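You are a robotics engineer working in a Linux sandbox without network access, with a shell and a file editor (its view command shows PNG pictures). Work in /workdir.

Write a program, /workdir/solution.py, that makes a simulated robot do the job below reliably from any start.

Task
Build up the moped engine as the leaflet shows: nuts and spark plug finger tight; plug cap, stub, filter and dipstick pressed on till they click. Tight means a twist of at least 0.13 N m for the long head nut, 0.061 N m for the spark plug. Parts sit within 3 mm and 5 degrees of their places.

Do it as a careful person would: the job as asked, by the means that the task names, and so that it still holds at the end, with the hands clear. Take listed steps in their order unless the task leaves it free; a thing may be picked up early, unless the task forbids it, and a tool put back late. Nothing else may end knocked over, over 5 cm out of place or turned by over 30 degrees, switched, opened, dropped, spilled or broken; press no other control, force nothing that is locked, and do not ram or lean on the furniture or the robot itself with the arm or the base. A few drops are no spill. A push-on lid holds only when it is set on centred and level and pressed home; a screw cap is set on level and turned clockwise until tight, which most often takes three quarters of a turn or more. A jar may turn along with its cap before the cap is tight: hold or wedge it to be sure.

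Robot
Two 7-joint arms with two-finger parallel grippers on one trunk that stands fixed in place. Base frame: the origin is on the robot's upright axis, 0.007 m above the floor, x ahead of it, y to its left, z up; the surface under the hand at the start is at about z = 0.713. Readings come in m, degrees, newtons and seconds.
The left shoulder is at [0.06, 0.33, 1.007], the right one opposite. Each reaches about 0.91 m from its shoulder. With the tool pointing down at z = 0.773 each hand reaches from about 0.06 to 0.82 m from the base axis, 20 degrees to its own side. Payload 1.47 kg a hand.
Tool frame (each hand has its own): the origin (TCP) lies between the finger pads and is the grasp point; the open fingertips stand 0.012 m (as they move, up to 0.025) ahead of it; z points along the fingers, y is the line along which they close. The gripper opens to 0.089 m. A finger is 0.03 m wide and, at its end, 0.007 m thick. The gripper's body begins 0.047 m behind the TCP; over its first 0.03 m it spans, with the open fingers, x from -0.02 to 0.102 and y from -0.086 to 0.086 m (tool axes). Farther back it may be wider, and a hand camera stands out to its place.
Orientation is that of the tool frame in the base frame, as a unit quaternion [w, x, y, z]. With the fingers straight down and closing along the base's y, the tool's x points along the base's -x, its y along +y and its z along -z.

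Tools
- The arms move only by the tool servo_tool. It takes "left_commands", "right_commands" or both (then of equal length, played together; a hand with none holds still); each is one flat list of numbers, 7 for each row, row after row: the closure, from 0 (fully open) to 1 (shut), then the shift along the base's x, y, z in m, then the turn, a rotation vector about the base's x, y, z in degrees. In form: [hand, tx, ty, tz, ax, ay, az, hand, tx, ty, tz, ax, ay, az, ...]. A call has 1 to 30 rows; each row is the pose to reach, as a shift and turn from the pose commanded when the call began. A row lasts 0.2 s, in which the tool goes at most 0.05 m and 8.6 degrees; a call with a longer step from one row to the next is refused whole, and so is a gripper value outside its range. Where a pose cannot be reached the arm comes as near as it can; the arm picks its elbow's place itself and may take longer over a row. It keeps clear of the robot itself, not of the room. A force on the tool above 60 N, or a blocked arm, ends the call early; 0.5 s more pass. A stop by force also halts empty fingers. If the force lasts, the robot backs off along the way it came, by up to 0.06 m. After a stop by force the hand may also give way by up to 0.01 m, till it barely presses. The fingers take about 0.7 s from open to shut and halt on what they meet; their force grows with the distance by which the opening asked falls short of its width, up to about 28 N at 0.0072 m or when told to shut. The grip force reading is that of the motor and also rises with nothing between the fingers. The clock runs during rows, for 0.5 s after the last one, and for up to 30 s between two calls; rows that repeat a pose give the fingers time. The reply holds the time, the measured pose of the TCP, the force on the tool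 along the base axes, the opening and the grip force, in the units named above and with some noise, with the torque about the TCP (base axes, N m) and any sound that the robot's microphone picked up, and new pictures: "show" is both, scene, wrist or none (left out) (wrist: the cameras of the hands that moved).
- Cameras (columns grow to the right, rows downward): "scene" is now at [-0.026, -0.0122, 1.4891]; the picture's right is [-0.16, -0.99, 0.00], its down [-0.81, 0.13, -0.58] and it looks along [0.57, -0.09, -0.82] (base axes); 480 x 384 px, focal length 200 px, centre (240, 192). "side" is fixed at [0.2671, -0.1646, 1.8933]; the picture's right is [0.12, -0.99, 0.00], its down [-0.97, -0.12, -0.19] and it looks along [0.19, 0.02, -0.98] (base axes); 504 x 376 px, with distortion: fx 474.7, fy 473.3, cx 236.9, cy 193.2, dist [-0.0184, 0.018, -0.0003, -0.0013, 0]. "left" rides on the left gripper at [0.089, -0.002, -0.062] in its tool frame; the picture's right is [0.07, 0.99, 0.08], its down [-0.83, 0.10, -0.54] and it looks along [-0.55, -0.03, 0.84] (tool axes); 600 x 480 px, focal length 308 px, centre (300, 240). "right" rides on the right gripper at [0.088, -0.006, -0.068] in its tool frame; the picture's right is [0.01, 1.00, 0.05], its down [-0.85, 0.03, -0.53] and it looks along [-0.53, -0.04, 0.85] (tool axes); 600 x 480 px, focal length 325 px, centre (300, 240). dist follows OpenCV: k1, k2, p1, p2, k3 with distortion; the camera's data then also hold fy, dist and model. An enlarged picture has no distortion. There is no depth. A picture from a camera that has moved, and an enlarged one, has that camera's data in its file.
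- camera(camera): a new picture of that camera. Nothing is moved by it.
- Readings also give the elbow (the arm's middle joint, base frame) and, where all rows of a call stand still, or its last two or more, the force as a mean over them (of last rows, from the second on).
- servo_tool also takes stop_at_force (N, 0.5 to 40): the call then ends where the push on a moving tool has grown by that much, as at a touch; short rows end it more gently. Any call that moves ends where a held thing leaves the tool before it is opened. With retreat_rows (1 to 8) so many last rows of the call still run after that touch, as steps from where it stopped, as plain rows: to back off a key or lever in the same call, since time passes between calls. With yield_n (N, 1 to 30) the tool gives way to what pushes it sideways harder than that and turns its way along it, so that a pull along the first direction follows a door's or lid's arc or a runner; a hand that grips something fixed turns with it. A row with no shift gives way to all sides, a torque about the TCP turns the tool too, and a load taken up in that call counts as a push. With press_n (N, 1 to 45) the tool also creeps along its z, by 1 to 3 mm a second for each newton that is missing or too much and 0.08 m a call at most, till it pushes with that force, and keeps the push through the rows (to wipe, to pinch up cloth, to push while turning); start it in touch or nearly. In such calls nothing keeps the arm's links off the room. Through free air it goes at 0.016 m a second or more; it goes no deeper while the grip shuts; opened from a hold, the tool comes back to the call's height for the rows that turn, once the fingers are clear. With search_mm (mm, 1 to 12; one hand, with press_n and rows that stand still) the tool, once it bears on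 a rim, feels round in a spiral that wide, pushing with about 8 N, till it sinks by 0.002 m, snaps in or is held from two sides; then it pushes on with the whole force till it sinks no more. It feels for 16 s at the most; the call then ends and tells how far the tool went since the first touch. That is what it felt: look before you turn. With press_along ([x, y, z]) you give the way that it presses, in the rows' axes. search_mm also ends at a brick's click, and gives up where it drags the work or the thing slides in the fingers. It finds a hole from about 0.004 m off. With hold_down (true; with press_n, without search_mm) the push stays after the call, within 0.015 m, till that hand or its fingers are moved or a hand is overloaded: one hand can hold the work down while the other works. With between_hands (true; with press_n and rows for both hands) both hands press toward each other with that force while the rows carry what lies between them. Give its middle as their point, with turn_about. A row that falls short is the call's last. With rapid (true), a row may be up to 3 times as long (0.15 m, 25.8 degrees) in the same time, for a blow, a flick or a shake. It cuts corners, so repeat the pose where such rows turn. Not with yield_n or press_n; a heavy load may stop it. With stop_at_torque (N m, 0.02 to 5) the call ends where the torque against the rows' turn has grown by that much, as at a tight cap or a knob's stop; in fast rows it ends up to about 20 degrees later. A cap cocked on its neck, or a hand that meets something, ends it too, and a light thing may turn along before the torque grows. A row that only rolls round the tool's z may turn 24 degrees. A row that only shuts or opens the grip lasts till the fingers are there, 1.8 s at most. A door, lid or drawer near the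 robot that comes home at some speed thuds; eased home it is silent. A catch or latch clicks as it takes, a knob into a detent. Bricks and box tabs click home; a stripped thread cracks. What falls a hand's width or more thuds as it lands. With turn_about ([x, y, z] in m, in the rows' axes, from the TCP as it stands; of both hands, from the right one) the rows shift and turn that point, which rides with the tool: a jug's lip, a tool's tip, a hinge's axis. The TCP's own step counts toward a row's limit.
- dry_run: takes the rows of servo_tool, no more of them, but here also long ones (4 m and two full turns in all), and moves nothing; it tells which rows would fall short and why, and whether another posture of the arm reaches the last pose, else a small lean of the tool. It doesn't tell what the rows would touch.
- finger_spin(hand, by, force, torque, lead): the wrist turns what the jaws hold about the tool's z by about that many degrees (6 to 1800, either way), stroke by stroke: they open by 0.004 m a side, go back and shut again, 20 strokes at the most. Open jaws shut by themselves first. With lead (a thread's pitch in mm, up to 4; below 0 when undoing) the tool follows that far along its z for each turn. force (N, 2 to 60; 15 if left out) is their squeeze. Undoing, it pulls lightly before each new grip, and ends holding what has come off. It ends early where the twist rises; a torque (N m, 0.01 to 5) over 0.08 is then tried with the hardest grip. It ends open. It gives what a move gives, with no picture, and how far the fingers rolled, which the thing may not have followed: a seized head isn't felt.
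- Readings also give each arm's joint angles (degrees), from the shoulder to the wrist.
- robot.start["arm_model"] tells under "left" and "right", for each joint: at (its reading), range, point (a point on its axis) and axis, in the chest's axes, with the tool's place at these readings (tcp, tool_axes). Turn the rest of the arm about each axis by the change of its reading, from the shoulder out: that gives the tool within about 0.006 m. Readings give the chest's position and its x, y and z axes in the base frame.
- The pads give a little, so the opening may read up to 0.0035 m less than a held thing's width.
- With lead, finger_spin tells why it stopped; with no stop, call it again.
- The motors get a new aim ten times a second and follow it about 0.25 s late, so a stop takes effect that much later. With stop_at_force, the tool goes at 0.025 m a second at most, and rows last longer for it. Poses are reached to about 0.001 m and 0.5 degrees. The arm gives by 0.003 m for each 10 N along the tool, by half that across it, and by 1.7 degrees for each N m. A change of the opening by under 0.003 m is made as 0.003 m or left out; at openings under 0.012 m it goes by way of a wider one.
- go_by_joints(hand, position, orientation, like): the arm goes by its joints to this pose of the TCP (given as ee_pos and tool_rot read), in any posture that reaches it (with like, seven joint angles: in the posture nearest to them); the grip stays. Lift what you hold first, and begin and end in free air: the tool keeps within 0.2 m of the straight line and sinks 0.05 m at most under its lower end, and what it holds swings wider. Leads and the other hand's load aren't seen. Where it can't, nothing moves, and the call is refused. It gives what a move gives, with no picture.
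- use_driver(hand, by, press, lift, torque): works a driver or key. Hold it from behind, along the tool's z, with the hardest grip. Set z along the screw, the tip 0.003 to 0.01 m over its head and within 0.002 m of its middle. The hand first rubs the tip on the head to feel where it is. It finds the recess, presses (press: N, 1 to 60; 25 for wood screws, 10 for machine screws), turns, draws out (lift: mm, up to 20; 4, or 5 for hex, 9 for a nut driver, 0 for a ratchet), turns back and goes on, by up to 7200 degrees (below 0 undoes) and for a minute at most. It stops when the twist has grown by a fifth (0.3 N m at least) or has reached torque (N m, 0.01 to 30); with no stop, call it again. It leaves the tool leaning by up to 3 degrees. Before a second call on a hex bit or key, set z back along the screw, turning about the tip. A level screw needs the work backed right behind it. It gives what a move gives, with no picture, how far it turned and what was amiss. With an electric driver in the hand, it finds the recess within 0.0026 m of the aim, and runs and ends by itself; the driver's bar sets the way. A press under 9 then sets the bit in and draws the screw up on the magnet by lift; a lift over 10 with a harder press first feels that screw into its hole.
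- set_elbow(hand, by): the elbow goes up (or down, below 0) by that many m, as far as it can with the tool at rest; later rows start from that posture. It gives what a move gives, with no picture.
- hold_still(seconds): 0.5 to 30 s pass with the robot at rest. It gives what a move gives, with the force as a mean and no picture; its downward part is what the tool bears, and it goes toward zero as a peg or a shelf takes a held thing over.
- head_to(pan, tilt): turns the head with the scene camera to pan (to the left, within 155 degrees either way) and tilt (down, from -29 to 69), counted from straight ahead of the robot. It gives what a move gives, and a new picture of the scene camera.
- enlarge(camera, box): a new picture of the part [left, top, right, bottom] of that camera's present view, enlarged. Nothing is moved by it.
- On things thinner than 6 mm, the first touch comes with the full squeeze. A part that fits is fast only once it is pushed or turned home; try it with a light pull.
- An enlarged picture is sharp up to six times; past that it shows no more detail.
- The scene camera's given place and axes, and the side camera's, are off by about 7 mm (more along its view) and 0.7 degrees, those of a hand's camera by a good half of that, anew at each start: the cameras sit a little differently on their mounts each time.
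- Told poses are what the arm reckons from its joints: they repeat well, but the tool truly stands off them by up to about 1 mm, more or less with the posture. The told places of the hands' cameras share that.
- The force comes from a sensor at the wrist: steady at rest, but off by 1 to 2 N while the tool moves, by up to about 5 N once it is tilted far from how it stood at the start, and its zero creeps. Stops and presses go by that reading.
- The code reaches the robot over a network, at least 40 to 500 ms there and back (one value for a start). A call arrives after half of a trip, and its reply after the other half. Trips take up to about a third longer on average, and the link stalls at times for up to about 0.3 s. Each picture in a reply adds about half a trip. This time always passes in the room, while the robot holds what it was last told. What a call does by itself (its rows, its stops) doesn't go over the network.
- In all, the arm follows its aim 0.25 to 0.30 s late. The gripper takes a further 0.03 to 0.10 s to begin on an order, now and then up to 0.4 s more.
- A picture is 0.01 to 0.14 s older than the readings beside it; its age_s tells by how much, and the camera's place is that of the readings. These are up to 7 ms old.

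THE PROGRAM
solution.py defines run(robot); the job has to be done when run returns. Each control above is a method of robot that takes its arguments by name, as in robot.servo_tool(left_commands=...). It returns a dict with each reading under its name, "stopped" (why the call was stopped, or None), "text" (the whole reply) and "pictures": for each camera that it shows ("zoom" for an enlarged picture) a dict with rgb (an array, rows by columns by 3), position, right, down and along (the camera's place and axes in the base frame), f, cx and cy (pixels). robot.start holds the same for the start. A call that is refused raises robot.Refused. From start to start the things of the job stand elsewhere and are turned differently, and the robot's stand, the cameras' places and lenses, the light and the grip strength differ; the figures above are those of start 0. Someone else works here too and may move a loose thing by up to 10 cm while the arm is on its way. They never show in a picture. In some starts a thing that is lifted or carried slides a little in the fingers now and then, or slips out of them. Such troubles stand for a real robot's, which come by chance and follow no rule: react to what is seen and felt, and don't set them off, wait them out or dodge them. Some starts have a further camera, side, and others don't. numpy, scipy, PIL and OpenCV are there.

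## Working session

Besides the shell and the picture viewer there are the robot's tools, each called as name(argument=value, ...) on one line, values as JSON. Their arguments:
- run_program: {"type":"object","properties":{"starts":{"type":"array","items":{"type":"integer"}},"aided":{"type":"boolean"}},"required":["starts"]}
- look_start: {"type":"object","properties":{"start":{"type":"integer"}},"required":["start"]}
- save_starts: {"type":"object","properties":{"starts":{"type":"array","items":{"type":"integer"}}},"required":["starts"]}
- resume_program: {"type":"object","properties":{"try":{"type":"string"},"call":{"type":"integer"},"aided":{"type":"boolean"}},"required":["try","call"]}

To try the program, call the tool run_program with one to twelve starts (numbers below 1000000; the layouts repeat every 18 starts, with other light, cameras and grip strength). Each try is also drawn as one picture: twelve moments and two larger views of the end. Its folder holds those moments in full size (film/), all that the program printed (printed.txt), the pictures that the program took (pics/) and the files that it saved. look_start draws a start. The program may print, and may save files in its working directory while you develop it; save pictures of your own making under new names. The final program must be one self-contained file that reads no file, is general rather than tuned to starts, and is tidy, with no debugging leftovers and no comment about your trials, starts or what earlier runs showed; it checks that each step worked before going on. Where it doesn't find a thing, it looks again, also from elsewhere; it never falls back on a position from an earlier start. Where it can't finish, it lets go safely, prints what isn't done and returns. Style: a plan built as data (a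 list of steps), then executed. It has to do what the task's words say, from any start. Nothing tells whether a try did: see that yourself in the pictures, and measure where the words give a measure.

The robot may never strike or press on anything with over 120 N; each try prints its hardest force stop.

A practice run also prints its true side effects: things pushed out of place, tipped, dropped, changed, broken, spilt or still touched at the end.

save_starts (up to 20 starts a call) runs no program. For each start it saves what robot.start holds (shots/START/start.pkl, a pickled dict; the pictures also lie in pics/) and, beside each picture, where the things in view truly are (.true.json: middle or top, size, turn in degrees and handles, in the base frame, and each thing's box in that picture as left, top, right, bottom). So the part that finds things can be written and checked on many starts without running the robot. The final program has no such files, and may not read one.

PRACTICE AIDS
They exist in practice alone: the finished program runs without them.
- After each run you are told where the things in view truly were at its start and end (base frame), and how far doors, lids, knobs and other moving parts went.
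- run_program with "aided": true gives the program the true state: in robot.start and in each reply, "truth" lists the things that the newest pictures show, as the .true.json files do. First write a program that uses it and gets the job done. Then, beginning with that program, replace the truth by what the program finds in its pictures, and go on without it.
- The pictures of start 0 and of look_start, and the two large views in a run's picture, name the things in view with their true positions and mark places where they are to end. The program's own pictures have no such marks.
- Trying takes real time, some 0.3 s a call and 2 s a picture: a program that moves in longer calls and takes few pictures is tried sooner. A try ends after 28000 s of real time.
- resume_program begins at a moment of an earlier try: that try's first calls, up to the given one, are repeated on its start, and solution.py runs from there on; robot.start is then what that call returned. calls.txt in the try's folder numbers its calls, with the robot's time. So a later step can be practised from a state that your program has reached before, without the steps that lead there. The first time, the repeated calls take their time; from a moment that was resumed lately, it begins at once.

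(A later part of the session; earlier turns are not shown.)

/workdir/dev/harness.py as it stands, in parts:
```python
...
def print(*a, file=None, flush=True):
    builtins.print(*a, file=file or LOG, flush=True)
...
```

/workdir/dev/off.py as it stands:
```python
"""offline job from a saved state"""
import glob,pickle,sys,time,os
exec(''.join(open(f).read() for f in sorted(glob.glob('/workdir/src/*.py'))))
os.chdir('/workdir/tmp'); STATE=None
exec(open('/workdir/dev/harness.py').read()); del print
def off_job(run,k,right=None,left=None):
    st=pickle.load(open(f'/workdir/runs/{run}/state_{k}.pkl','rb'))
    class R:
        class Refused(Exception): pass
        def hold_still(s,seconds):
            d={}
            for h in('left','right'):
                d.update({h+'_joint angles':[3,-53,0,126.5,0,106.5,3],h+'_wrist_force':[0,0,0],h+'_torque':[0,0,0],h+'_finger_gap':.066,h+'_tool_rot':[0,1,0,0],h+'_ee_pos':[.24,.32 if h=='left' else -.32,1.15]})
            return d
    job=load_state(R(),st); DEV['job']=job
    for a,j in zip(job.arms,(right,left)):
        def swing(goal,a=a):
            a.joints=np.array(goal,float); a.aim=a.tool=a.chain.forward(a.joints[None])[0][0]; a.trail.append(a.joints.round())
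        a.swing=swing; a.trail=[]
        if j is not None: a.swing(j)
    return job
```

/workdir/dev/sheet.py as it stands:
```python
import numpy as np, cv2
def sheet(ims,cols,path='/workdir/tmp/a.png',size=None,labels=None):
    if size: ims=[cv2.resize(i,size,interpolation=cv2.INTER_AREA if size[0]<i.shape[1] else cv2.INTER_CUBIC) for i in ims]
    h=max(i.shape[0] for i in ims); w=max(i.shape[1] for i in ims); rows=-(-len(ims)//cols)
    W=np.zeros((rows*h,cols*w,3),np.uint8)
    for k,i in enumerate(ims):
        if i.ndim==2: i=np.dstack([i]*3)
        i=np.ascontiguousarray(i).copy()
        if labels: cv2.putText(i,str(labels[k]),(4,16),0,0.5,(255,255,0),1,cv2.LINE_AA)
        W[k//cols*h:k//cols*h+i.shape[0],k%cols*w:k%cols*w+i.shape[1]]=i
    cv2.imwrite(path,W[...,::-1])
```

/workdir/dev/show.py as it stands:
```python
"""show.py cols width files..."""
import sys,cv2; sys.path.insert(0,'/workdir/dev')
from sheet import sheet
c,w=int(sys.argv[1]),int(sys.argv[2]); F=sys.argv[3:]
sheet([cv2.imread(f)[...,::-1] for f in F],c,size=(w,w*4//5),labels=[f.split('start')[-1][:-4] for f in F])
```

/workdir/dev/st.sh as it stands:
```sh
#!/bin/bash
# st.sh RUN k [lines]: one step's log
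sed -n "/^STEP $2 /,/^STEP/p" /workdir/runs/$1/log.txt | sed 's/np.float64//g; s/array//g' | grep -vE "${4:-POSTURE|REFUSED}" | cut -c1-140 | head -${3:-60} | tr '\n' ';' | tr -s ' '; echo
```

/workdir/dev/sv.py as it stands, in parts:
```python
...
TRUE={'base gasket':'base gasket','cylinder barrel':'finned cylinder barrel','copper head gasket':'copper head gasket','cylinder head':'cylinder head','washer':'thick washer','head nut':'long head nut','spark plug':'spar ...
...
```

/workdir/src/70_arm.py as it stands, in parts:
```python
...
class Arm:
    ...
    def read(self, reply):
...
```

View /workdir/tmp/a.png

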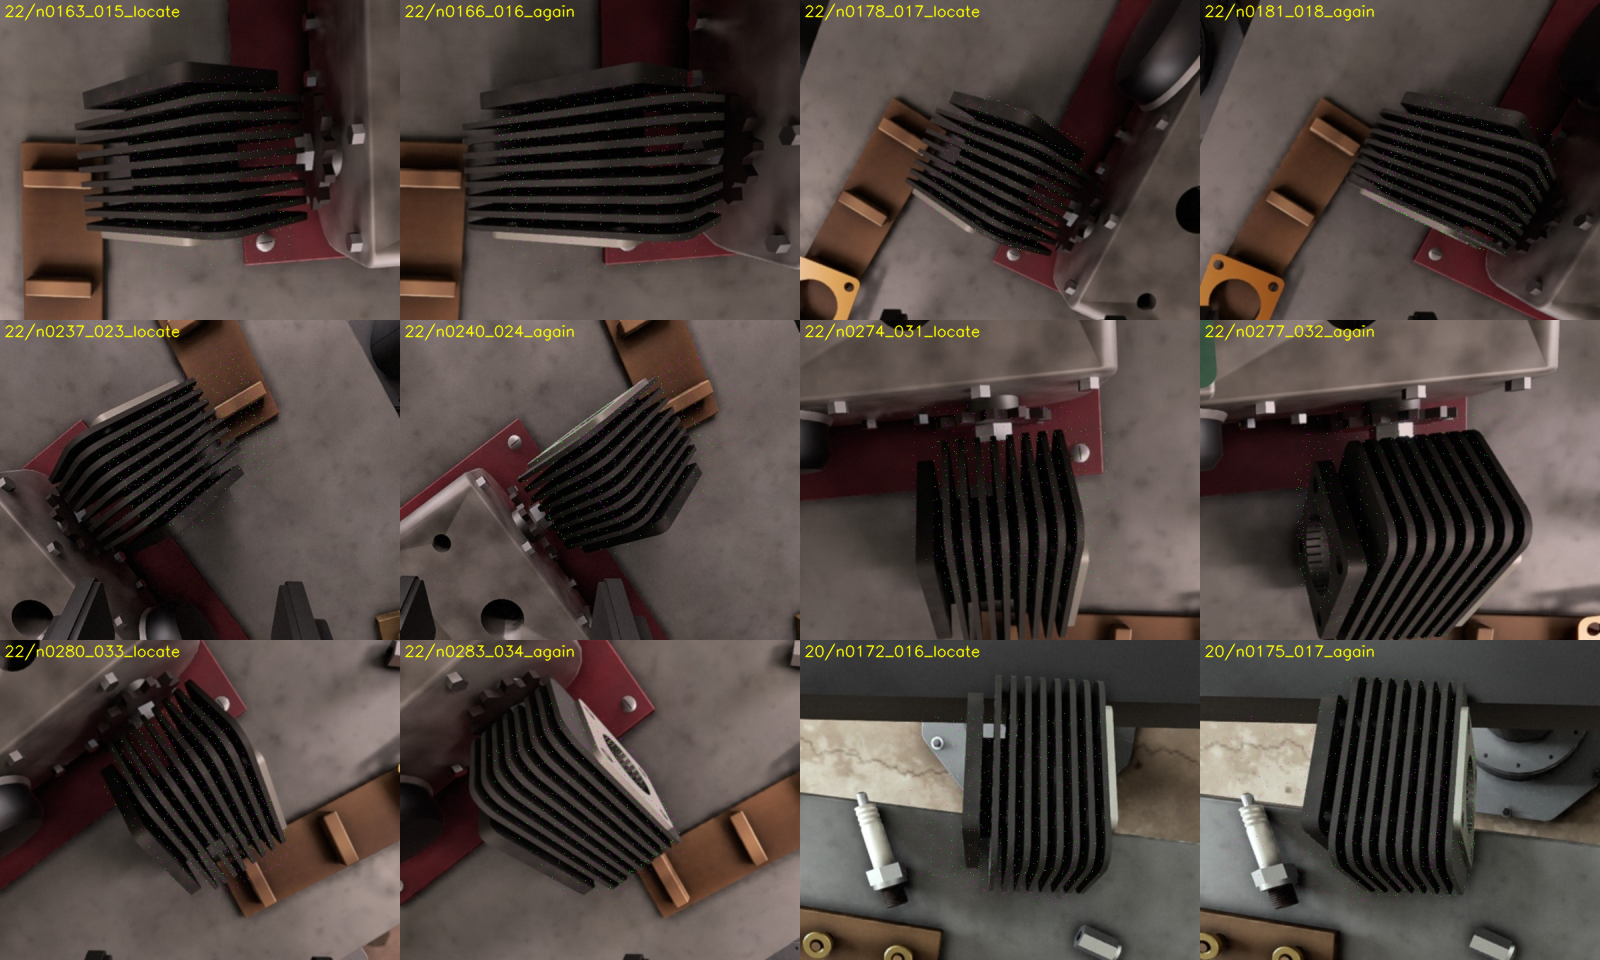

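```bash
cd /workdir && for s in 29 124; do echo "== $s"; bash dev/st.sh 056_start$s 1 100 "POSTURE|REFUSED|_locate"; done; echo == 33;  bash dev/st.sh 056_start33 3 80 "POSTURE|REFUSED|_locate"
```

```text
== 29
STEP 1 cylinder barrel call 90 t 218.7 real 341; plan 0 ((0.15), 'left', 10, 10, ([ 0., 0., 56.])); n0099_011_hover 0.92 [ 1.1 -0.1 0.2] ; gripped 59.9 [0.5 0.1 0.2]; [106] heard: thud; DROPPED 100 [0.447 0.228 0.182];Setback: dropped.; n0112_013_again 0.34 [17.7 32. -2.8] ; lies 87.8 -1.1; leads [((0.32), ([0.259, 0.356, 0.765])), ((0.31), ([0.58 , 0.029, 0.765])), ((0.25), ([0.451, 0.274, 0.783]))]; n0127_015_again 0.10 [-31.9 -6.5 -12.2] ; lies 172.9 -2.2; n0134_017_again 0.21 [-10.6 7.5 -11. ] ; lies 171.4 -1.1; n0141_019_again 0.81 [17.9 12.2 -1.5] ; lies 89.1 0.9; plan 0 None; aside 90 90 0.51 left 42; n0144_020_hover 0.82 [ 0.3 -0.6 0.5] ; gripped 65.8 [ 0. -0.1 0. ]; n0150_021_grip 0.90 [ 0.3 0.1 -0.9] [-0.6 0. -0.5]; n0153_022_grip 0.78 [-0.1 0.2 0.2] [ 0. 0. -0.]; [154] row 18 (left hand): F; n0162_024_again 0.79 [-2.4 1.3 1.9] ; lies 89.7 2.0; plan 0 ((1.18), 'left', 30, 60, ([-5., -0., 49.])); aside 0 0 0.69 left 30; n0165_025_hover 0.87 [ 0.3 2. -0.3] ; gripped 60.5 [ 0.1 0.2 -0. ]; n0171_026_grip 0.89 [-0.4 -0.1 0.4] [ 0.2 -0.2 0. ]; [173] heard: thud; DROPPED 167 [0.459 0.338 0.204];Setback: dropped.; n0222_028_again 0.78 [1.3 0.1 4. ] ; lies 92.3 1.5; plan 0 None;Setback: the left arm has no free way.; n0230_030_again 0.83 [0.7 0.5 3.7] ; lies 94.8 2.6; plan 0 None; drag (180, 0) [43. 25.]; [233] row 16 (left hand): F; n0244_032_again 0.69 [-13.6 -10.8 -5.8] ; lies 89.3 -0.0; plan 0 None; aside 90 90 0.75 left 54; n0248_033_hover 0.79 [1. 0.2 0.5] ; gripped 65.8 [ 0.2 -0.1 0.2]; n0254_034_grip 0.89 [ 0.4 -0. -0.7] [-0.3 0.1 -0.7]; n0257_035_grip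 0.83 [-1.6 0.4 4.9] [ 0. -0.5 0.4]; [258] row 17 (left hand): F; n0268_037_again 0.74 [-3.9 2.5 2.1] ; lies 89.4 2.3; plan 0 ((0.97), 'left', 42, 47, ([-7., 0., 49.])); aside 0 0 0.51 left 42; n0273_038_hover 0.77 [1. 0.4 0. ] ; gripped 59.9 [ 0.2 0.2 -0.1]; n0279_039_grip 0.80 [-0.2 -0.1 0.6] [ 0.1 -0.6 0. ]; n0281_040_grip 0.71 [1.7 0. 2. ] [-0.1 -1.4 0.1]; [282] row 17 (left hand): F; n0290_042_again 0.94 [-1. -3.6 0.4] ; lies 0.3 0.2; plan 0 ((0.09), 'left', 0, 0, ([ 0., 0., 53.])); n0293_043_hover 0.96 [-0.5 1.1 -0. ] ; gripped 59.9 [ 0.3 0.1 -0.2]; [300] stopped (left hand): the held thing left the tool | heard: thud;Setback: the cylinder barrel slipped out.; n0307_045_again 0.04 [-13.8 -31.8 -2.4] ; lies 178.3 -3.4; leads [((0.53), ([0.435, 0.34 , 0.783])), ((0.29), ([ 0.519, -0.309, 0.783])), ((0.24), ([0.243, 0.39 , 0.765]))]; n0323_047_again 0.19 [ 9.3 28.3 26.7] ; lies 89.4 13.3; n0330_049_again 0.61 [ 1. -1.1 0.6] ; lies 179.9 0.5; plan 0 None; aside 90 0 1.01 left 54; n0335_050_hover 0.53 [-1. 0.6 0.4] ; [338] row 4 (left hand): F; gripped 65.8 [-0.5 -0.4 1.9];Setback: the fingers did not get the cylinder barrel.; n0349_052_again 0.60 [ 0.1 0.7 -0.1] ; lies 178.6 -0.6; plan 0 None; aside 90 0 0.89 right 54; n0355_053_hover 0.56 [-0.4 -0.8 -0.1] ; [358] row 5 (right hand): F; gripped 66.4 [-0. 0.6 1.5];Setback: the fingers did not get the cylinder barrel.; n0408_055_again 0.75 [ 0. 0.5 -0.1] ; lies 178.6 -1.0; plan 0 None; aside 90 0 0.92 right 54; n0414_056_hover 0.55 [-0.5 -1. -0. ] ; [417] row 5 (right hand): F; gripped 65.8 [ 0.3 -0.2 1.1];Setback: the fingers did not get the cylinder barrel.;TROUBLE gave up [([0.435, 0.34, 0.75], 180)];
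== 124
STEP 1 cylinder barrel call 91 t 204.5 real 229; plan 0 ((0.11), 'right', 0, 0, ([ 0., 0., 52.])); n0100_011_hover 0.96 [0.6 0.5 0.2] ; gripped 59.6 [0.4 0.2 0.4]; [107] heard: thud; DROPPED 116 [0.366 0.026 0.197];Setback: dropped.; n0115_013_again 0.07 [24.3 -4. 2.9] ; lies 4.8 0.0; leads [((0.47), ([0.48 , 0.178, 0.791])), ((0.31), ([ 0.397, -0.248, 0.791])), ((0.3), ([0.399, 0.479, 0.729]))]; n0132_015_again 0.50 [ 0.4 -0. 0.5] ; lies 179.9 0.4; n0139_017_again 0.23 [ 3.8 -8.6 6.1] ; lies 172.5 2.2; n0146_019_again 0.10 [ 1.2 27.4 1.9] ; lies 89.3 3.9; leads [((0.49), ([0.48 , 0.179, 0.791])), ((0.28), ([ 0.518, -0.324, 0.757])), ((0.21), ([ 0.547, -0.012, 0.757]))]; n0193_021_again 0.54 [-0.3 -1.5 0.9] ; lies 179.9 0.8; n0200_023_again 0.18 [-8.8 -5.8 12.1] ; lies 171.1 4.3; n0208_025_again 0.17 [-16.2 14.7 22.4] ; lies 89.3 4.5;Setback: no cylinder barrel is to be seen.; n0254_027_again 0.56 [-0.2 -1. 0.8] ; lies 179.8 0.7; plan 0 None; aside 90 0 0.91 left 30; n0260_028_hover 0.62 [ 0.1 -0.6 -0.2] ; [263] row 3 (left hand): F; gripped 64.4 [-0.4 -0.2 4.6];Setback: the fingers did not get the cylinder barrel.; n0274_030_again 0.55 [1.4 1.4 1.1] ; lies 179.6 0.7; plan 0 None; aside 90 0 0.97 right 30; n0279_031_hover 0.65 [-0.8 -2.2 -0.2] ; [282] row 4 (right hand): F; gripped 66.8 [-0.6 -0.1 1.7];Setback: the fingers did not get the cylinder barrel.; n0296_033_again 0.55 [-1. 2.2 1.2] ; lies 179.6 1.1; plan 0 None; aside 90 0 0.83 left 20; n0299_034_hover 0.63 [ 1.4 -1. 0.1] ; [302] row 3 (left hand): F; gripped 60.7 [ 0.5 -0.2 4.5]; n0306_035_grip 0.74 [ 0.8 -0.5 0.2] [-0.2 1.7 -0.7]; DROPPED 41 [0.491 0.212 0.111];Setback: dropped.; n0316_037_again 0.41 [31. 19.7 -6.6] ; lies 177.4 0.1; leads [((0.4), ([0.61 , 0.295, 0.791])), ((0.31), ([ 0.395, -0.247, 0.791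])), ((0.26), ([ 0.518, -0.227, 0.729]))]; n0334_039_again 0.52 [-6.1 2.2 9.7] ; lies 174.9 7.0; plan 0 None; aside 90 0 0.85 left 30; n0337_040_hover 0.07 [1.9 3.3 0. ] ;Setback: the cylinder barrel has been moved.; n0388_042_again 0.23 [-4.4 -4.9 -1.1] ; lies 170.3 -7.1; leads [((0.42), ([0.584, 0.301, 0.791])), ((0.36), ([ 0.336, -0.208, 0.729])), ((0.26), ([ 0.557, -0.247, 0.757]))]; n0407_044_again 0.36 [-14.6 24.3 2.7] ; lies 170.6 -2.2; n0416_046_again 0.18 [14. 21.2 1.2] ; lies 167.6 77.8; n0424_048_again 0.39 [-1.3 18. 5.7] ; lies 177.1 9.1; leads [((0.31), ([0.599, 0.293, 0.791])), ((0.27), ([ 0.518, -0.324, 0.757])), ((0.15), ([0.815, 0.085, 0.757]))]; n0476_050_again 0.00 [ 2.7 -0.5 6.3] ; lies 171.5 3.4; n0483_052_again 0.29 [ 4.5 -23.3 9.5] ; lies 176.8 21.3; n0489_054_again 0.23 [-12.5 -16.6 11.1] ; lies 95.7 8.8;Setback: no cylinder barrel is to be seen.;TROUBLE gave up [([0.521, 0.232, 0.759], 180)];
== 33
STEP 3 cylinder head call 304 t 698.5 real 795; plan 0 None; drag (210, 25) [-49. 9.]; [312] row 26 (left hand): F; plan 0 None; drag (60, -25) [-43. 25.]; [321] row 26 (left hand): F; plan 0 None;Setback: the left arm has no free way.; n0332_050_again 0.89 [ 0. -0.1 -0.8] ; lies 0.6 -1.1; plan 0 None;Setback: the left arm has no free way.; n0381_052_again 0.87 [ 0.2 0.4 -0.3] ; lies 0.7 -0.7; plan 0 None; drag (60, -25) [49. 9.]; [385] row 26 (left hand): F; n0394_054_again 0.89 [ 0.6 -0.1 -1.3] ; lies 1.2 -1.6; plan 0 None;Setback: the left arm has no free way.; n0400_056_again 0.88 [-0.2 0. -1.4] ; lies 1.3 -1.4; plan 0 None;Setback: the left arm has no free way.; n0406_058_again 0.88 [ 0.1 -0.1 -1.4] ; lies 1.2 -1.4; plan 0 None;Setback: the left arm has no free way.; n0412_060_again 0.88 [ 0. -0.1 -1.2] ; lies 1.2 -1.3; plan 0 None;Setback: the left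 arm has no free way.; n0460_062_again 0.89 [ 0.4 0.6 -0.8] ; lies 1.3 -1.5; plan 0 None;Setback: the left arm has no free way.;TROUBLE gave up [([0.792, 0.467, 0.729], 0)];
```

```bash
cd /workdir && sed -n '195,216p' runs/056_start31/calls.txt | cut -c1-220; python dev/show.py 4 400 $(ls runs/056_start31/n*.jpg | sed -n '19,26p')
```

```text
195 445.8 s servo_tool
196 446.0 s enlarge
197 448.0 s go_by_joints
198 450.7 s go_by_joints
199 450.8 s enlarge
200 455.3 s servo_tool
201 456.4 s servo_tool
202 459.6 s servo_tool
203 460.9 s go_by_joints
204 463.4 s go_by_joints
205 464.5 s servo_tool
206 464.7 s enlarge
207 466.3 s go_by_joints
208 467.2 s servo_tool
209 467.4 s enlarge
210 477.6 s servo_tool
211 480.3 s go_by_joints
212 482.1 s go_by_joints
213 482.3 s enlarge
214 484.6 s go_by_joints
215 487.2 s go_by_joints
216 488.4 s servo_tool
```

View /workdir/tmp/a.png

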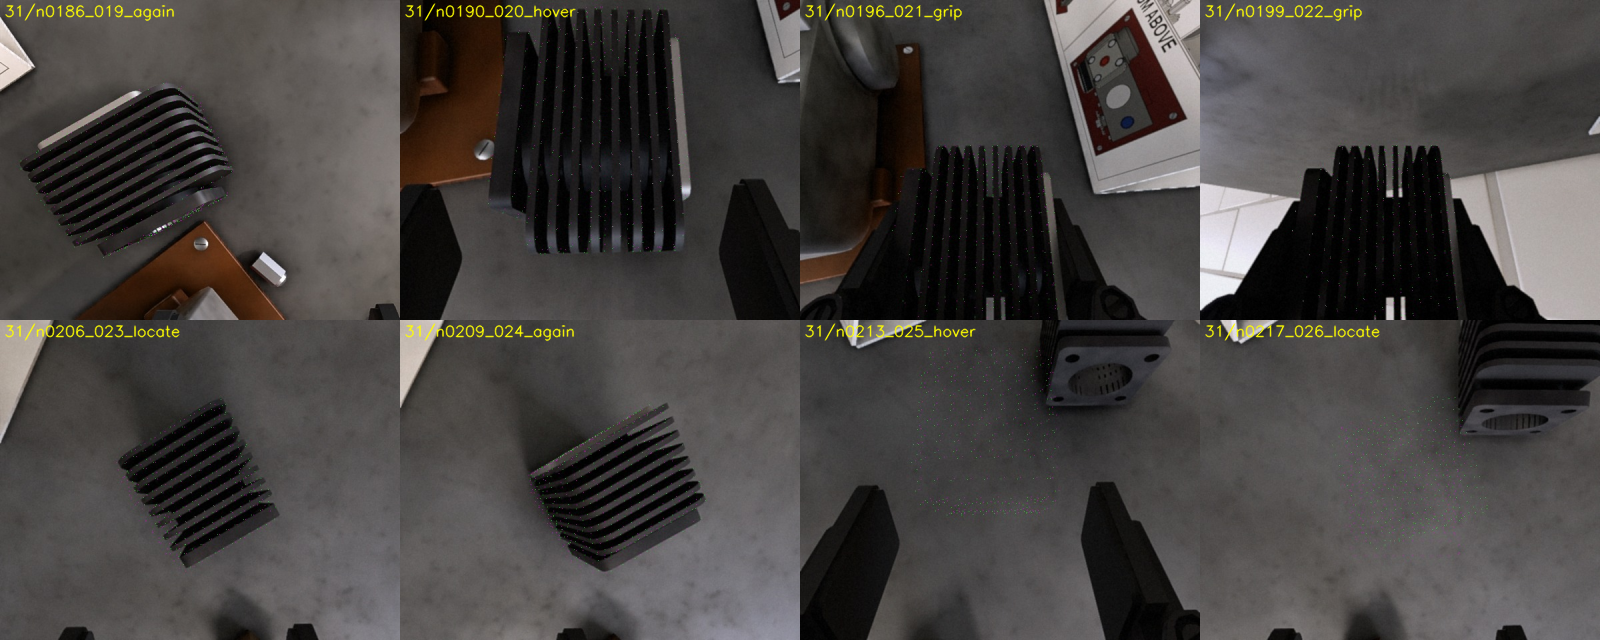

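```bash
cd /workdir && cat src/60_body.py; cat src/35_fitting.py
```

```text
# ---------------------------------------------------------------- the robot's body

FULL_GAP = 88.7 * MM
HALF_FINGER = 15 * MM


def fingertip(gap):
    """How far the fingertips stand ahead of the TCP at this opening."""
    return np.sqrt(0.055 ** 2 - (gap / 2 - 0.0089) ** 2) - 0.0308


def finger_boxes(gap):
    """Both fingers as boxes in the tool frame: low corner, high corner and the room that each should have (mm)."""
    g, t = gap / 2 / MM, fingertip(gap) / MM
    one = [((-15, g, t - 9), (15, g + 7, t), 4), ((-15, g, t - 42), (15, g + 13, t - 9), 5),
           ((-15, g, t - 54), (15, g + 26, t - 42), 7), ((-10, g, -95), (10, 0.8 * g + 52, t - 54), 10)]
    return one + [((a[0], -b[1], a[2]), (b[0], -a[1], b[2]), room) for a, b, room in one]


PALM_BOXES = [((-20, -52, -90), (20, 52, -47), 10), ((-38, -55, -150), (38, 55, -77), 12),
              ((-52, -25, -125), (-25, 25, -85), 12)]


def balls(low, high, room, finest=12):
    """A box as balls along its surface: rows of centre, radius and the room that it should have (m)."""
    low, high = np.array(low, float), np.array(high, float)
    radius = min((high - low).min() / 2, finest)
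    counts = np.ceil((high - low - 2 * radius) / (1.5 * radius + 2) - 1e-6).astype(int) + 1
    index = np.indices(counts).reshape(3, -1).T
    index = index[((index == 0) | (index == counts - 1)).any(1)]
    centres = low + radius + index / np.maximum(counts - 1, 1) * (high - low - 2 * radius)
    return np.c_[centres, np.tile((radius, room), (len(centres), 1))] * MM


@lru_cache
def hand_balls(gap, eye):
    stalk = np.c_[np.linspace((30 * MM, 0, -115 * MM), eye, 8), np.tile((8 * MM, 12 * MM), (8, 1))]
    return np.concatenate([*(balls(*box, finest=box[2] - 2) for box in finger_boxes(gap)),
                           *(balls(*box) for box in PALM_BOXES), stalk, [[*eye, 21 * MM, 12 * MM]]])


@lru_cache
def finger_shape(gap):
    return Shape(bulk=[block(b[0] - a[0], b[1] - a[1], a[2], b[2], at=((a[0] + b[0]) / 2, (a[1] + b[1]) / 2))
                       for a, b, _ in finger_boxes(gap) + PALM_BOXES[:1]], size=MM)


def carried(poses, group):
    """A group of balls at each of the poses."""
    moved = np.tile(group, (len(poses), 1, 1))
    moved[..., :3] = group[:, :3] @ poses[:, :3, :3].transpose(0, 2, 1) + poses[:, None, :3, 3]
    return moved


class Chain:
    """An arm's kinematics, worked out for many sets of joint angles at once."""

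    # Balls round the links: the joint that each is counted from, its offsets along joint axes, and its radius (mm).
    LINKS = [(0, {2: 80, 1: 60}, 60), (0, {2: 160, 1: 15}, 62), (0, {2: 230}, 58), (3, {}, 58), (3, {3: -65}, 58),
             (4, {4: -320, 3: -65}, 55), (4, {4: -260, 3: -40}, 55), (4, {4: -200, 3: -15}, 55),
             (4, {4: -140, 5: -20}, 55), (4, {4: -80, 5: -70}, 48), (4, {5: -65}, 55), (4, {}, 55),
             (6, {6: -90}, 52), (6, {6: -30}, 58)]

    # The elbow's angle at which the hand comes to the shoulder.
    FOLDED = 165

    def __init__(self, model, chest):
        self.at = np.array(model["at"])
        self.low, self.high = np.array(model["range"]).T
        self.high[3] = min(self.high[3], self.FOLDED)
        self.points, self.axes = apply(chest, model["point"]), unit(model["axis"]) @ chest[:3, :3].T
        self.tool = chest @ pose(Rotation.from_matrix(np.transpose(model["tool_axes"])).as_matrix(), model["tcp"])
        self.shoulder, self.sense = self.points[0], np.sign(self.axes[0, 2])

    def forward(self, joints):
        """The tool's poses, and the joints' points and axes."""
        T = np.tile(np.eye(4), (len(joints), 1, 1))
        points, axes = [], []
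        for point, axis, by in zip(self.points, self.axes, np.radians(joints - self.at).T[:, :, None, None]):
            points.append(T[:, :3, :3] @ point + T[:, :3, 3])
            axes.append(T[:, :3, :3] @ axis)
            cross = np.cross(np.eye(3), axis)
            T[:, :3, :3] = T[:, :3, :3] @ (np.eye(3) + np.sin(by) * cross + (1 - np.cos(by)) * (cross @ cross))
            T[:, :3, 3] = points[-1] - T[:, :3, :3] @ point
        return T @ self.tool, np.stack(points, 1), np.stack(axes, 1)

    def rates(self, joints):
        T, points, axes = self.forward(joints)
        return T, np.concatenate([np.cross(axes, T[:, None, :3, 3] - points), 0.25 * axes], 2)

    def solve(self, targets, joints, swivel=1.0, rounds=30):
        """Joint angles near the given ones that reach the targets, and whether they do."""
        joints, busy = np.array(joints, float), np.arange(len(joints))
        for _ in range(rounds):
            T, rates = self.rates(joints[busy])
            error = np.c_[targets[busy, :3, 3] - T[:, :3, 3], 0.25 * np.radians(turn_between(T, targets[busy]))]
            rates[:, 2] *= swivel
            step = rates @ np.linalg.solve(rates.transpose(0, 2, 1) @ rates + 1e-4 * np.eye(6), error[..., None])
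            step = np.degrees(step[..., 0])
            joints[busy] += step / np.maximum(1, abs(step[:, :6]).max(1, keepdims=True) / 20)
            joints[:, :6] = joints.clip(self.low + 4, self.high - 4)[:, :6]
            busy = busy[norm(error, axis=1) > 0.3 * MM]
            if not len(busy):
                break
        return joints, ~np.isin(np.arange(len(joints)), busy)

    def postures(self, targets):
        """Ways to reach the targets: for each the number of its target, and its joint angles."""
        wrists = targets[:, :3, 3] - 0.25 * targets[:, :3, 2] - self.shoulder
        seeds = np.array([(k, self.sense * heading(wrist) - swivel, 10, swivel, 100, roll, bend, 0)
                          for k, wrist in enumerate(wrists) if norm(wrist) < 0.73
                          for swivel in (0, -22, 22, -50, 50)
                          for roll, bend in ((0, 70), (0, -30), (-100, 60), (100, 60))]).reshape(-1, 8)
        index = seeds[:, 0].astype(int)
        if not len(index):
            return index, seeds[:, 1:]
        joints, reached = self.solve(targets[index], seeds[:, 1:], swivel=0)
        joints[:, 6] = (joints[:, 6] + 180) % 360 - 180
        index, joints = index[reached], joints[reached]
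        distinct = np.unique(np.c_[index, joints // 15], axis=0, return_index=True)[1]
        return index[distinct], joints[distinct]

    def strain(self, joints):
        """0 for an easy posture, 1 where a joint is at its end or the arm can hardly move some way."""
        slack = np.minimum(joints - self.low, self.high - joints).min(1)
        agility = np.linalg.svd(self.rates(joints)[1], compute_uv=False)[:, -1]
        return np.maximum(1 - slack / 20, 1 - agility / 0.1).clip(0)

    def links(self, joints):
        _, points, axes = self.forward(joints)
        links = np.zeros((len(joints), len(self.LINKS), 5))
        for k, (joint, offsets, radius) in enumerate(self.LINKS):
            links[:, k, :3] = points[:, joint] + sum(self.sense * by * MM * axes[:, a] for a, by in offsets.items())
            links[:, k, 3:] = radius * MM, 60 * MM
        return links


# ---------------------------------------------------------------- fitting shapes to pictures

Fit = namedtuple("Fit", "pose score growth")


def outline(shape, T, view, count, screens=()):
    """Points of a shape's edges that a view shows: in the base frame, in pixels, and the edges' normals there."""
    points, directions = (shape if T[2, 2] > 0.5 else shape.tipped).contour(apply(inv(T), view.eye), count)
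    points, directions = apply(T, points), directions @ T[:3, :3].T
    seen = view.sees(points, screens)
    points, pixels = points[seen], view.project(points[seen])
    along = unit(view.project(points + 0.1 * MM * directions[seen]) - pixels)
    return points, pixels, along[:, ::-1] * (1, -1)


def nearest_edges(view, pixels, normals, reach):
    """How far along each normal the picture has an edge (pixels), and how clear that edge is (0 to 1)."""
    step = max(0.6, reach / 12)
    offsets = np.arange(-np.ceil(reach / step) - 2, np.ceil(reach / step) + 3) * step
    across = pixels[:, None] + offsets[:, None] * normals[:, None]
    aside = np.linspace(-3, 3, 5)[:, None, None, None] * (normals[:, None, ::-1] * (1, -1))
    profile = sample(view.smooth, across + aside).mean(0)
    slope = norm(profile[:, 2:] - profile[:, :-2], axis=2) / (2 * step)
    before, here, after = slope[:, :-2], slope[:, 1:-1], slope[:, 2:]
    clarity = here ** 2 / (here ** 2 + view.grain ** 2)
    merit = clarity * here ** 0.4 * np.exp(-1.5 * (offsets[2:-2] / reach) ** 2) * ((here >= before) & (here > after))
    best = np.arange(len(pixels)), merit.argmax(1)
    vertex = (after - before)[best] / np.maximum(2 * (2 * here - before - after)[best], 1e-9)
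    return offsets[2:-2][best[1]] + step * vertex.clip(-1, 1), clarity[best] * (merit[best] > 0)


def doubled(normals):
    return np.c_[normals[:, 0] ** 2 - normals[:, 1] ** 2, 2 * normals[:, 0] * normals[:, 1]]


def agreement(view, pixels, normals):
    """For each point, how well the picture's edges run the way that the normals ask (-1 to 1)."""
    return np.sum(sample(view.edges, pixels) * doubled(normals), 1)


def likeness(shape, T, views, screens=(), count=300):
    """The share of a shape's edges that the views bear out; little counts if most of it is hidden."""
    values = np.concatenate([agreement(v, *outline(shape, T, v, count, screens)[1:]) for v in views])
    return values.sum() / max(len(values), 50 * len(views))


def refine(shape, T, views, slack, reach=2.5 * MM, screens=(), axes=np.eye(3), growth=0.0, count=300):
    """Moves a shape onto the pictures' edges. Slack is how far it may shift (mm) and turn (degrees) by the axes."""
    spread = np.r_[np.multiply(slack[:3], MM), np.radians(slack[3:]), growth]
    moved, size = np.zeros(7), 1.0
    for window in np.r_[reach, np.geomspace(reach, 0.45 * MM, 6), 0.45 * MM]:
        centre, rows, misses = apply(T, shape.middle), [np.eye(7)], [-moved]
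        for view in views:
            points, pixels, normals = outline(shape, T, view, count, screens)
            if len(points) < 3:
                continue
            span = max(window / view.pixel_size(centre), 1.8)
            miss, clarity = nearest_edges(view, pixels, normals, span)
            motions = [*axes.T[:, None], *np.cross(axes.T[:, None], points - centre), points - T[:3, 3]]
            rates = np.array([np.sum((view.project(points + 1e-5 * m) - pixels) * normals, 1) / 1e-5 for m in motions])
            noise = np.hypot(0.8, 0.25 * MM / view.pixel_size(centre))
            weight = np.sqrt(clarity / (1 + (3 * miss / span) ** 2)) / noise
            rows.append(rates.T * spread * weight[:, None])
            misses.append(miss * weight)
        step = np.linalg.lstsq(np.concatenate(rows), np.concatenate(misses), rcond=None)[0]
        moved += step
        step = step * spread
        size *= 1 + step[6]
        change = pose(Rotation.from_rotvec(axes @ step[3:6]).as_matrix(), axes @ step[:3])
        T = about(centre, change) @ T @ pose(np.eye(3) * (1 + step[6]))
    return Fit(pose(T[:3, :3] / size, T[:3, 3]), likeness(shape, T, views, screens, max(count, 300)), size)


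def search(shape, poses, offsets, views, blur, screens=(), count=90):
    """Tries each pose at each offset; returns the poses at their best offsets as fits, the likeliest first."""
    scores, counted = np.zeros((len(poses), len(offsets))), np.zeros(len(poses))
    for view in views:
        field = view.blurred_edges(np.clip(round(2 * np.log2(blur / view.pixel_size(poses[0][:3, 3]))) / 2, -1, 5))
        lens = view.lens
        moves = (offsets @ lens).T.astype(np.float32)
        for k, T in enumerate(poses):
            points, _, normals = outline(shape, T, view, count, screens)
            if len(points):
                u, v, w = (m[:, None] + p for m, p in zip(moves, ((points - view.eye) @ lens).T.astype(np.float32)))
                found = cv2.remap(field, u / w, v / w, cv2.INTER_NEAREST).reshape(len(offsets), -1)
                scores[k] += found @ doubled(normals).ravel().astype(np.float32)
                counted[k] += len(points)
    scores /= np.maximum(counted, 0.2 * count * len(views))[:, None]
    return [Fit(shift(offsets[scores[k].argmax()]) @ poses[k], scores[k].max(), 1) for k in np.argsort(-scores.max(1))]


def grid(reach, step, axes=(X, Y)):
    line = np.arange(-round(reach / step), round(reach / step) + 1) * step
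    return np.array(list(itertools.product(line, repeat=len(axes)))) @ np.array(axes)
```

```bash
cd /workdir && python dev/show.py 4 400 runs/056_start29/n0330*.jpg runs/056_start29/n0335*.jpg runs/056_start124/n0132*.jpg runs/056_start124/n0260*.jpg runs/056_start124/n0306*.jpg runs/056_start124/n0334*.jpg runs/056_start124/n0337*.jpg runs/056_start124/n0407*.jpg runs/056_start33/n0332*.jpg runs/056_start33/n0381*.jpg $(ls runs/056_start33/film/* | tail -2)
```

```text
(no output)
```

View /workdir/tmp/a.png

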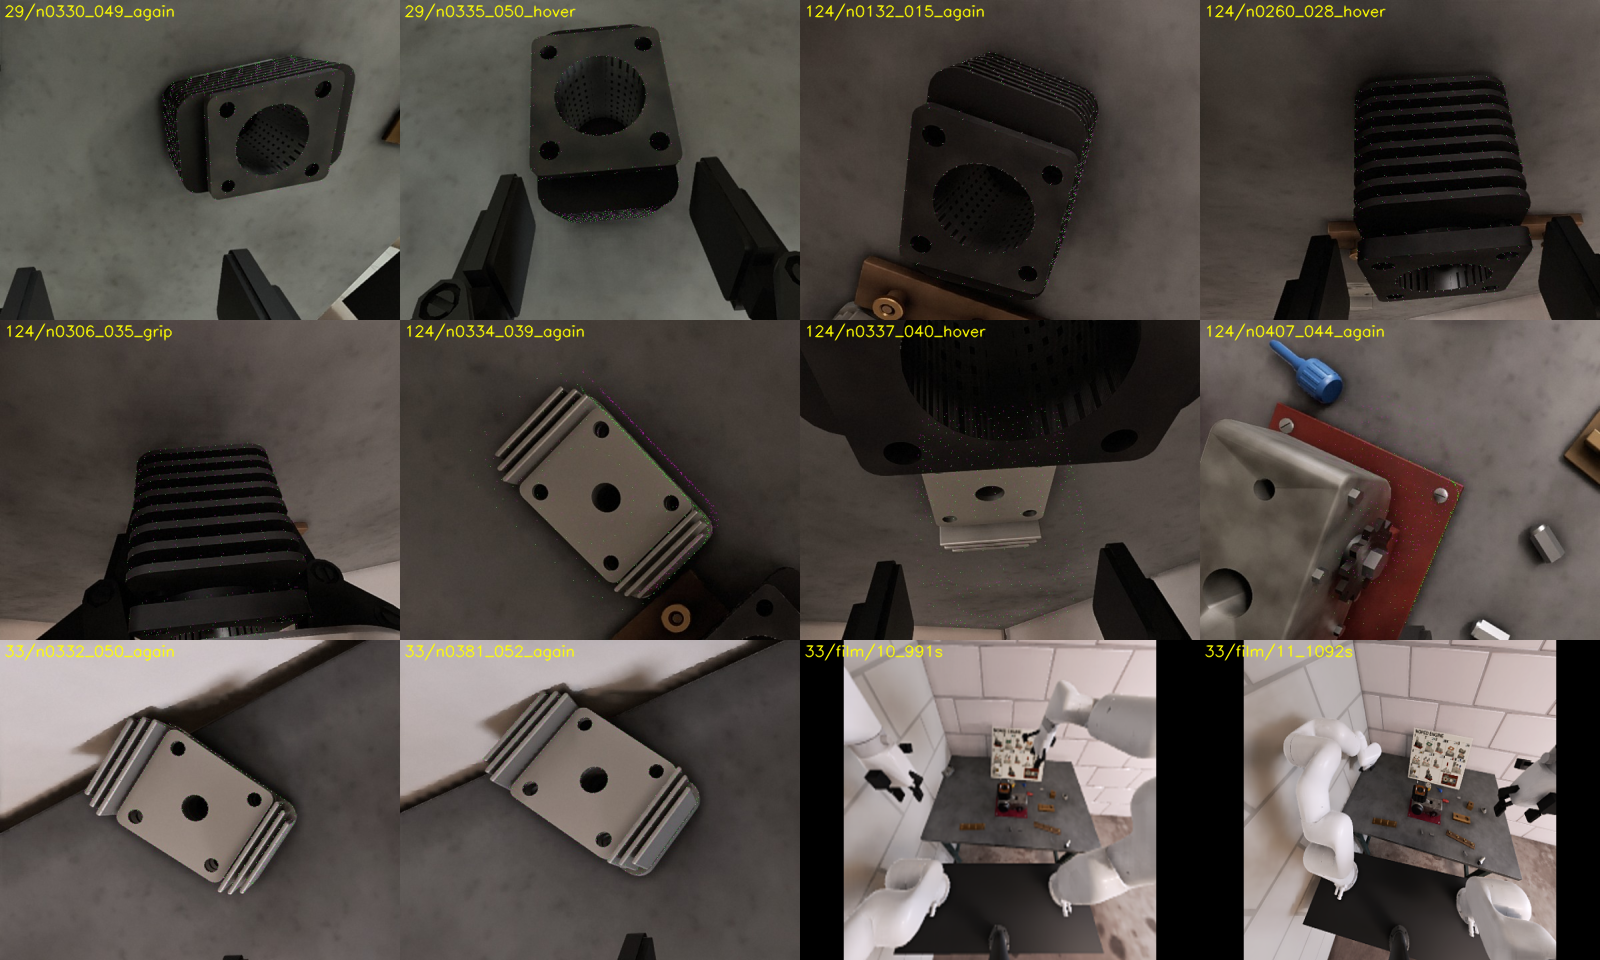

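```bash
cd /workdir && export OMP_NUM_THREADS=1 && bash dev/st.sh 056_start33 1 60 "POSTURE|REFUSED|_locate|_grip"; sed -n '/^STEP 3/,$p' runs/056_start33/log.txt | head -12 | cut -c1-150; cat > tmp/q.py <<'E'
exec(open('/workdir/dev/sv.py').read())
T=pickle.load(open('/workdir/data/truths.pkl','rb'))
print(type(T[33]), T[33][0] if isinstance(T[33],list) else list(T[33].items())[0])
for s in range(18,36):
    t=T[s]; t=t if isinstance(t,list) else list(t.values())
    far=sorted([(round(float(np.hypot(x['centre'][0]-.06,abs(x['centre'][1])-.33)),2),x['name'][:14],np.round(x['centre'][:2],2).tolist()) for x in t if 'centre' in x and x['name'] in TRUE.values()],reverse=True)[:2]
    left=max([(round(x['centre'][1],2),x['name'][:14]) for x in t if 'centre' in x and x['name'] in TRUE.values()])
    print(s,far,left)
E
python tmp/q.py
```

```text
STEP 1 cylinder barrel call 124 t 294.3 real 279; plan 0 ((0.15), 'right', 0, 0, ([ 0., 0., 56.])); n0135_015_hover 0.93 [ 0.3 -0.7 0.2] ; gripped 59.9 [0.4 0.6 1.1]; DROPPED 57 [0.49 0.147 0.133];Setback: dropped.; n0148_017_again 0.07 [34.8 29.5 22.2] ; lies 89.1 6.5; leads [((0.73), ([0.561, 0.185, 0.744])), ((0.42), ([ 0.582, -0.106, 0.763])), ((0.24), ([ 0.508, -0.379, 0.714]))]; n0163_019_again 0.75 [-0.1 -0.1 -0.2] ; lies 89.3 -0.6; plan 0 None; aside 90 90 0.55 left 54; n0167_020_hover 0.84 [-0.2 0.8 0.4] ; gripped 66.1 [-0.1 0.2 0.3]; [175] heard: thud; DROPPED 12 [0.579 0.234 0.194];Setback: dropped.; n0222_023_again 0.72 [ 4.8 -17. 20.2] ; lies 90.0 1.9; plan 0 ((1.22), 'left', 30, 60, ([-4., 0., 53.])); aside 0 0 0.69 left 30; n0226_024_hover 0.87 [ 1.5 -0. -0. ] ; gripped 59.9 [ 0.6 -0.6 0.3]; [236] row 17 (left hand): F; n0246_028_again 0.97 [ 0.3 -0. -0. ] ; lies 0.3 -0.2; plan 0 ((0.25), 'right', 10, 10, ([ 0., 0., 58.]));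 n0251_029_hover 0.90 [-1.5 -0.3 0. ] ; gripped 59.9 [0.1 0. 0.4]; n0260_031_engine 0.73 [0.5 1.4 0.3] ; [263] row 30 (right hand): F; low -3.5 felt [ 0.1 -0.4 -0.5]; n0269_033_engine 0.60 [-0.1 -0.1 0. ] ; n0269_034_after 0.75 [ 0. -0.2 -0.4] 0.8; [270] row 30 (right hand): F; eased [ 0.2 -0.2 -0. ]; n0273_035_engine 0.62 [-0.1 -0.1 0.2] ; n0273_036_after 0.75 [ 0. -0.2 -0.3] 0.9;STEP 2 copper head gasket call 273 t 632.7 real 722;
STEP 3 cylinder head call 304 t 698.5 real 795
  n0308_046_locate 0.91 [0.3 0.5 0. ] 
  plan 0 None
  drag (210, 25) [-49.   9.]
  [312] row 26 (left hand): F
  n0317_047_locate 0.90 [1.6 0.6 0. ] 
  plan 0 None
  drag (60, -25) [-43.  25.]
  [321] row 26 (left hand): F
  n0326_048_locate 0.90 [ 0.3 -0.   0. ] 
  plan 0 None
Setback: the left arm has no free way.
<class 'list'> {'name': 'base gasket', 'centre': [0.356, 0.233, 0.729], 'size': [0.069, 0.059, 0.002], 'yaw': 102.0, 'tilt': 0, 'foot_top_z': [0.728, 0.73]}
18 [(0.66, 'intake stub', [0.69, -0.13]), (0.64, 'long head nut', [0.66, -0.55])] (0.22, 'base gasket')
19 [(0.61, 'spark plug', [0.57, -0.01]), (0.57, 'air filter', [0.58, -0.1])] (0.29, 'cylinder head')
20 [(0.62, 'air filter', [0.64, 0.09]), (0.59, 'spark plug cap', [0.59, -0.07])] (0.35, 'base gasket')
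21 [(0.74, 'long head nut', [0.74, -0.06]), (0.62, 'intake stub', [0.63, -0.07])] (0.49, 'finned cylinde')
22 [(0.71, 'long head nut', [0.73, -0.1]), (0.7, 'long head nut', [0.74, -0.18])] (0.42, 'cylinder head')
23 [(0.61, 'air filter', [0.6, 0.04]), (0.57, 'dipstick block', [0.62, -0.23])] (0.46, 'cylinder head')
24 [(0.62, 'spark plug', [0.65, 0.12]), (0.62, 'long head nut', [0.6, 0.04])] (0.42, 'copper head ga')
25 [(0.7, 'finned cylinde', [0.69, 0.03]), (0.68, 'long head nut', [0.74, -0.34])] (0.23, 'base gasket')
26 [(0.67, 'spark plug cap', [0.65, 0.03]), (0.63, 'cylinder head', [0.69, 0.41])] (0.41, 'cylinder head')
27 [(0.7, 'long head nut', [0.76, -0.3]), (0.69, 'long head nut', [0.73, -0.48])] (0.37, 'thick washer')
28 [(0.75, 'intake stub', [0.77, -0.09]), (0.72, 'long head nut', [0.78, -0.37])] (0.46, 'finned cylinde')
29 [(0.66, 'air filter', [0.65, -0.04]), (0.57, 'oil dipstick', [0.61, -0.16])] (0.4, 'cylinder head')
30 [(0.65, 'long head nut', [0.63, 0.01]), (0.61, 'spark plug cap', [0.6, -0.03])] (0.36, 'base gasket')
31 [(0.69, 'finned cylinde', [0.68, 0.01]), (0.68, 'spark plug', [0.7, -0.1])] (0.3, 'cylinder head')
32 [(0.69, 'spark plug', [0.74, -0.41]), (0.61, 'oil dipstick', [0.66, -0.46])] (0.43, 'finned cylinde')
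33 [(0.64, 'air filter', [0.66, -0.1]), (0.63, 'oil dipstick', [0.67, -0.2])] (0.27, 'cylinder head')
34 [(0.65, 'air filter', [0.62, -0.0]), (0.63, 'spark plug cap', [0.65, -0.11])] (0.3, 'thick washer')
35 [(0.58, 'intake stub', [0.61, -0.52]), (0.54, 'long head nut', [0.6, -0.3])] (0.32, 'cylinder head')
```

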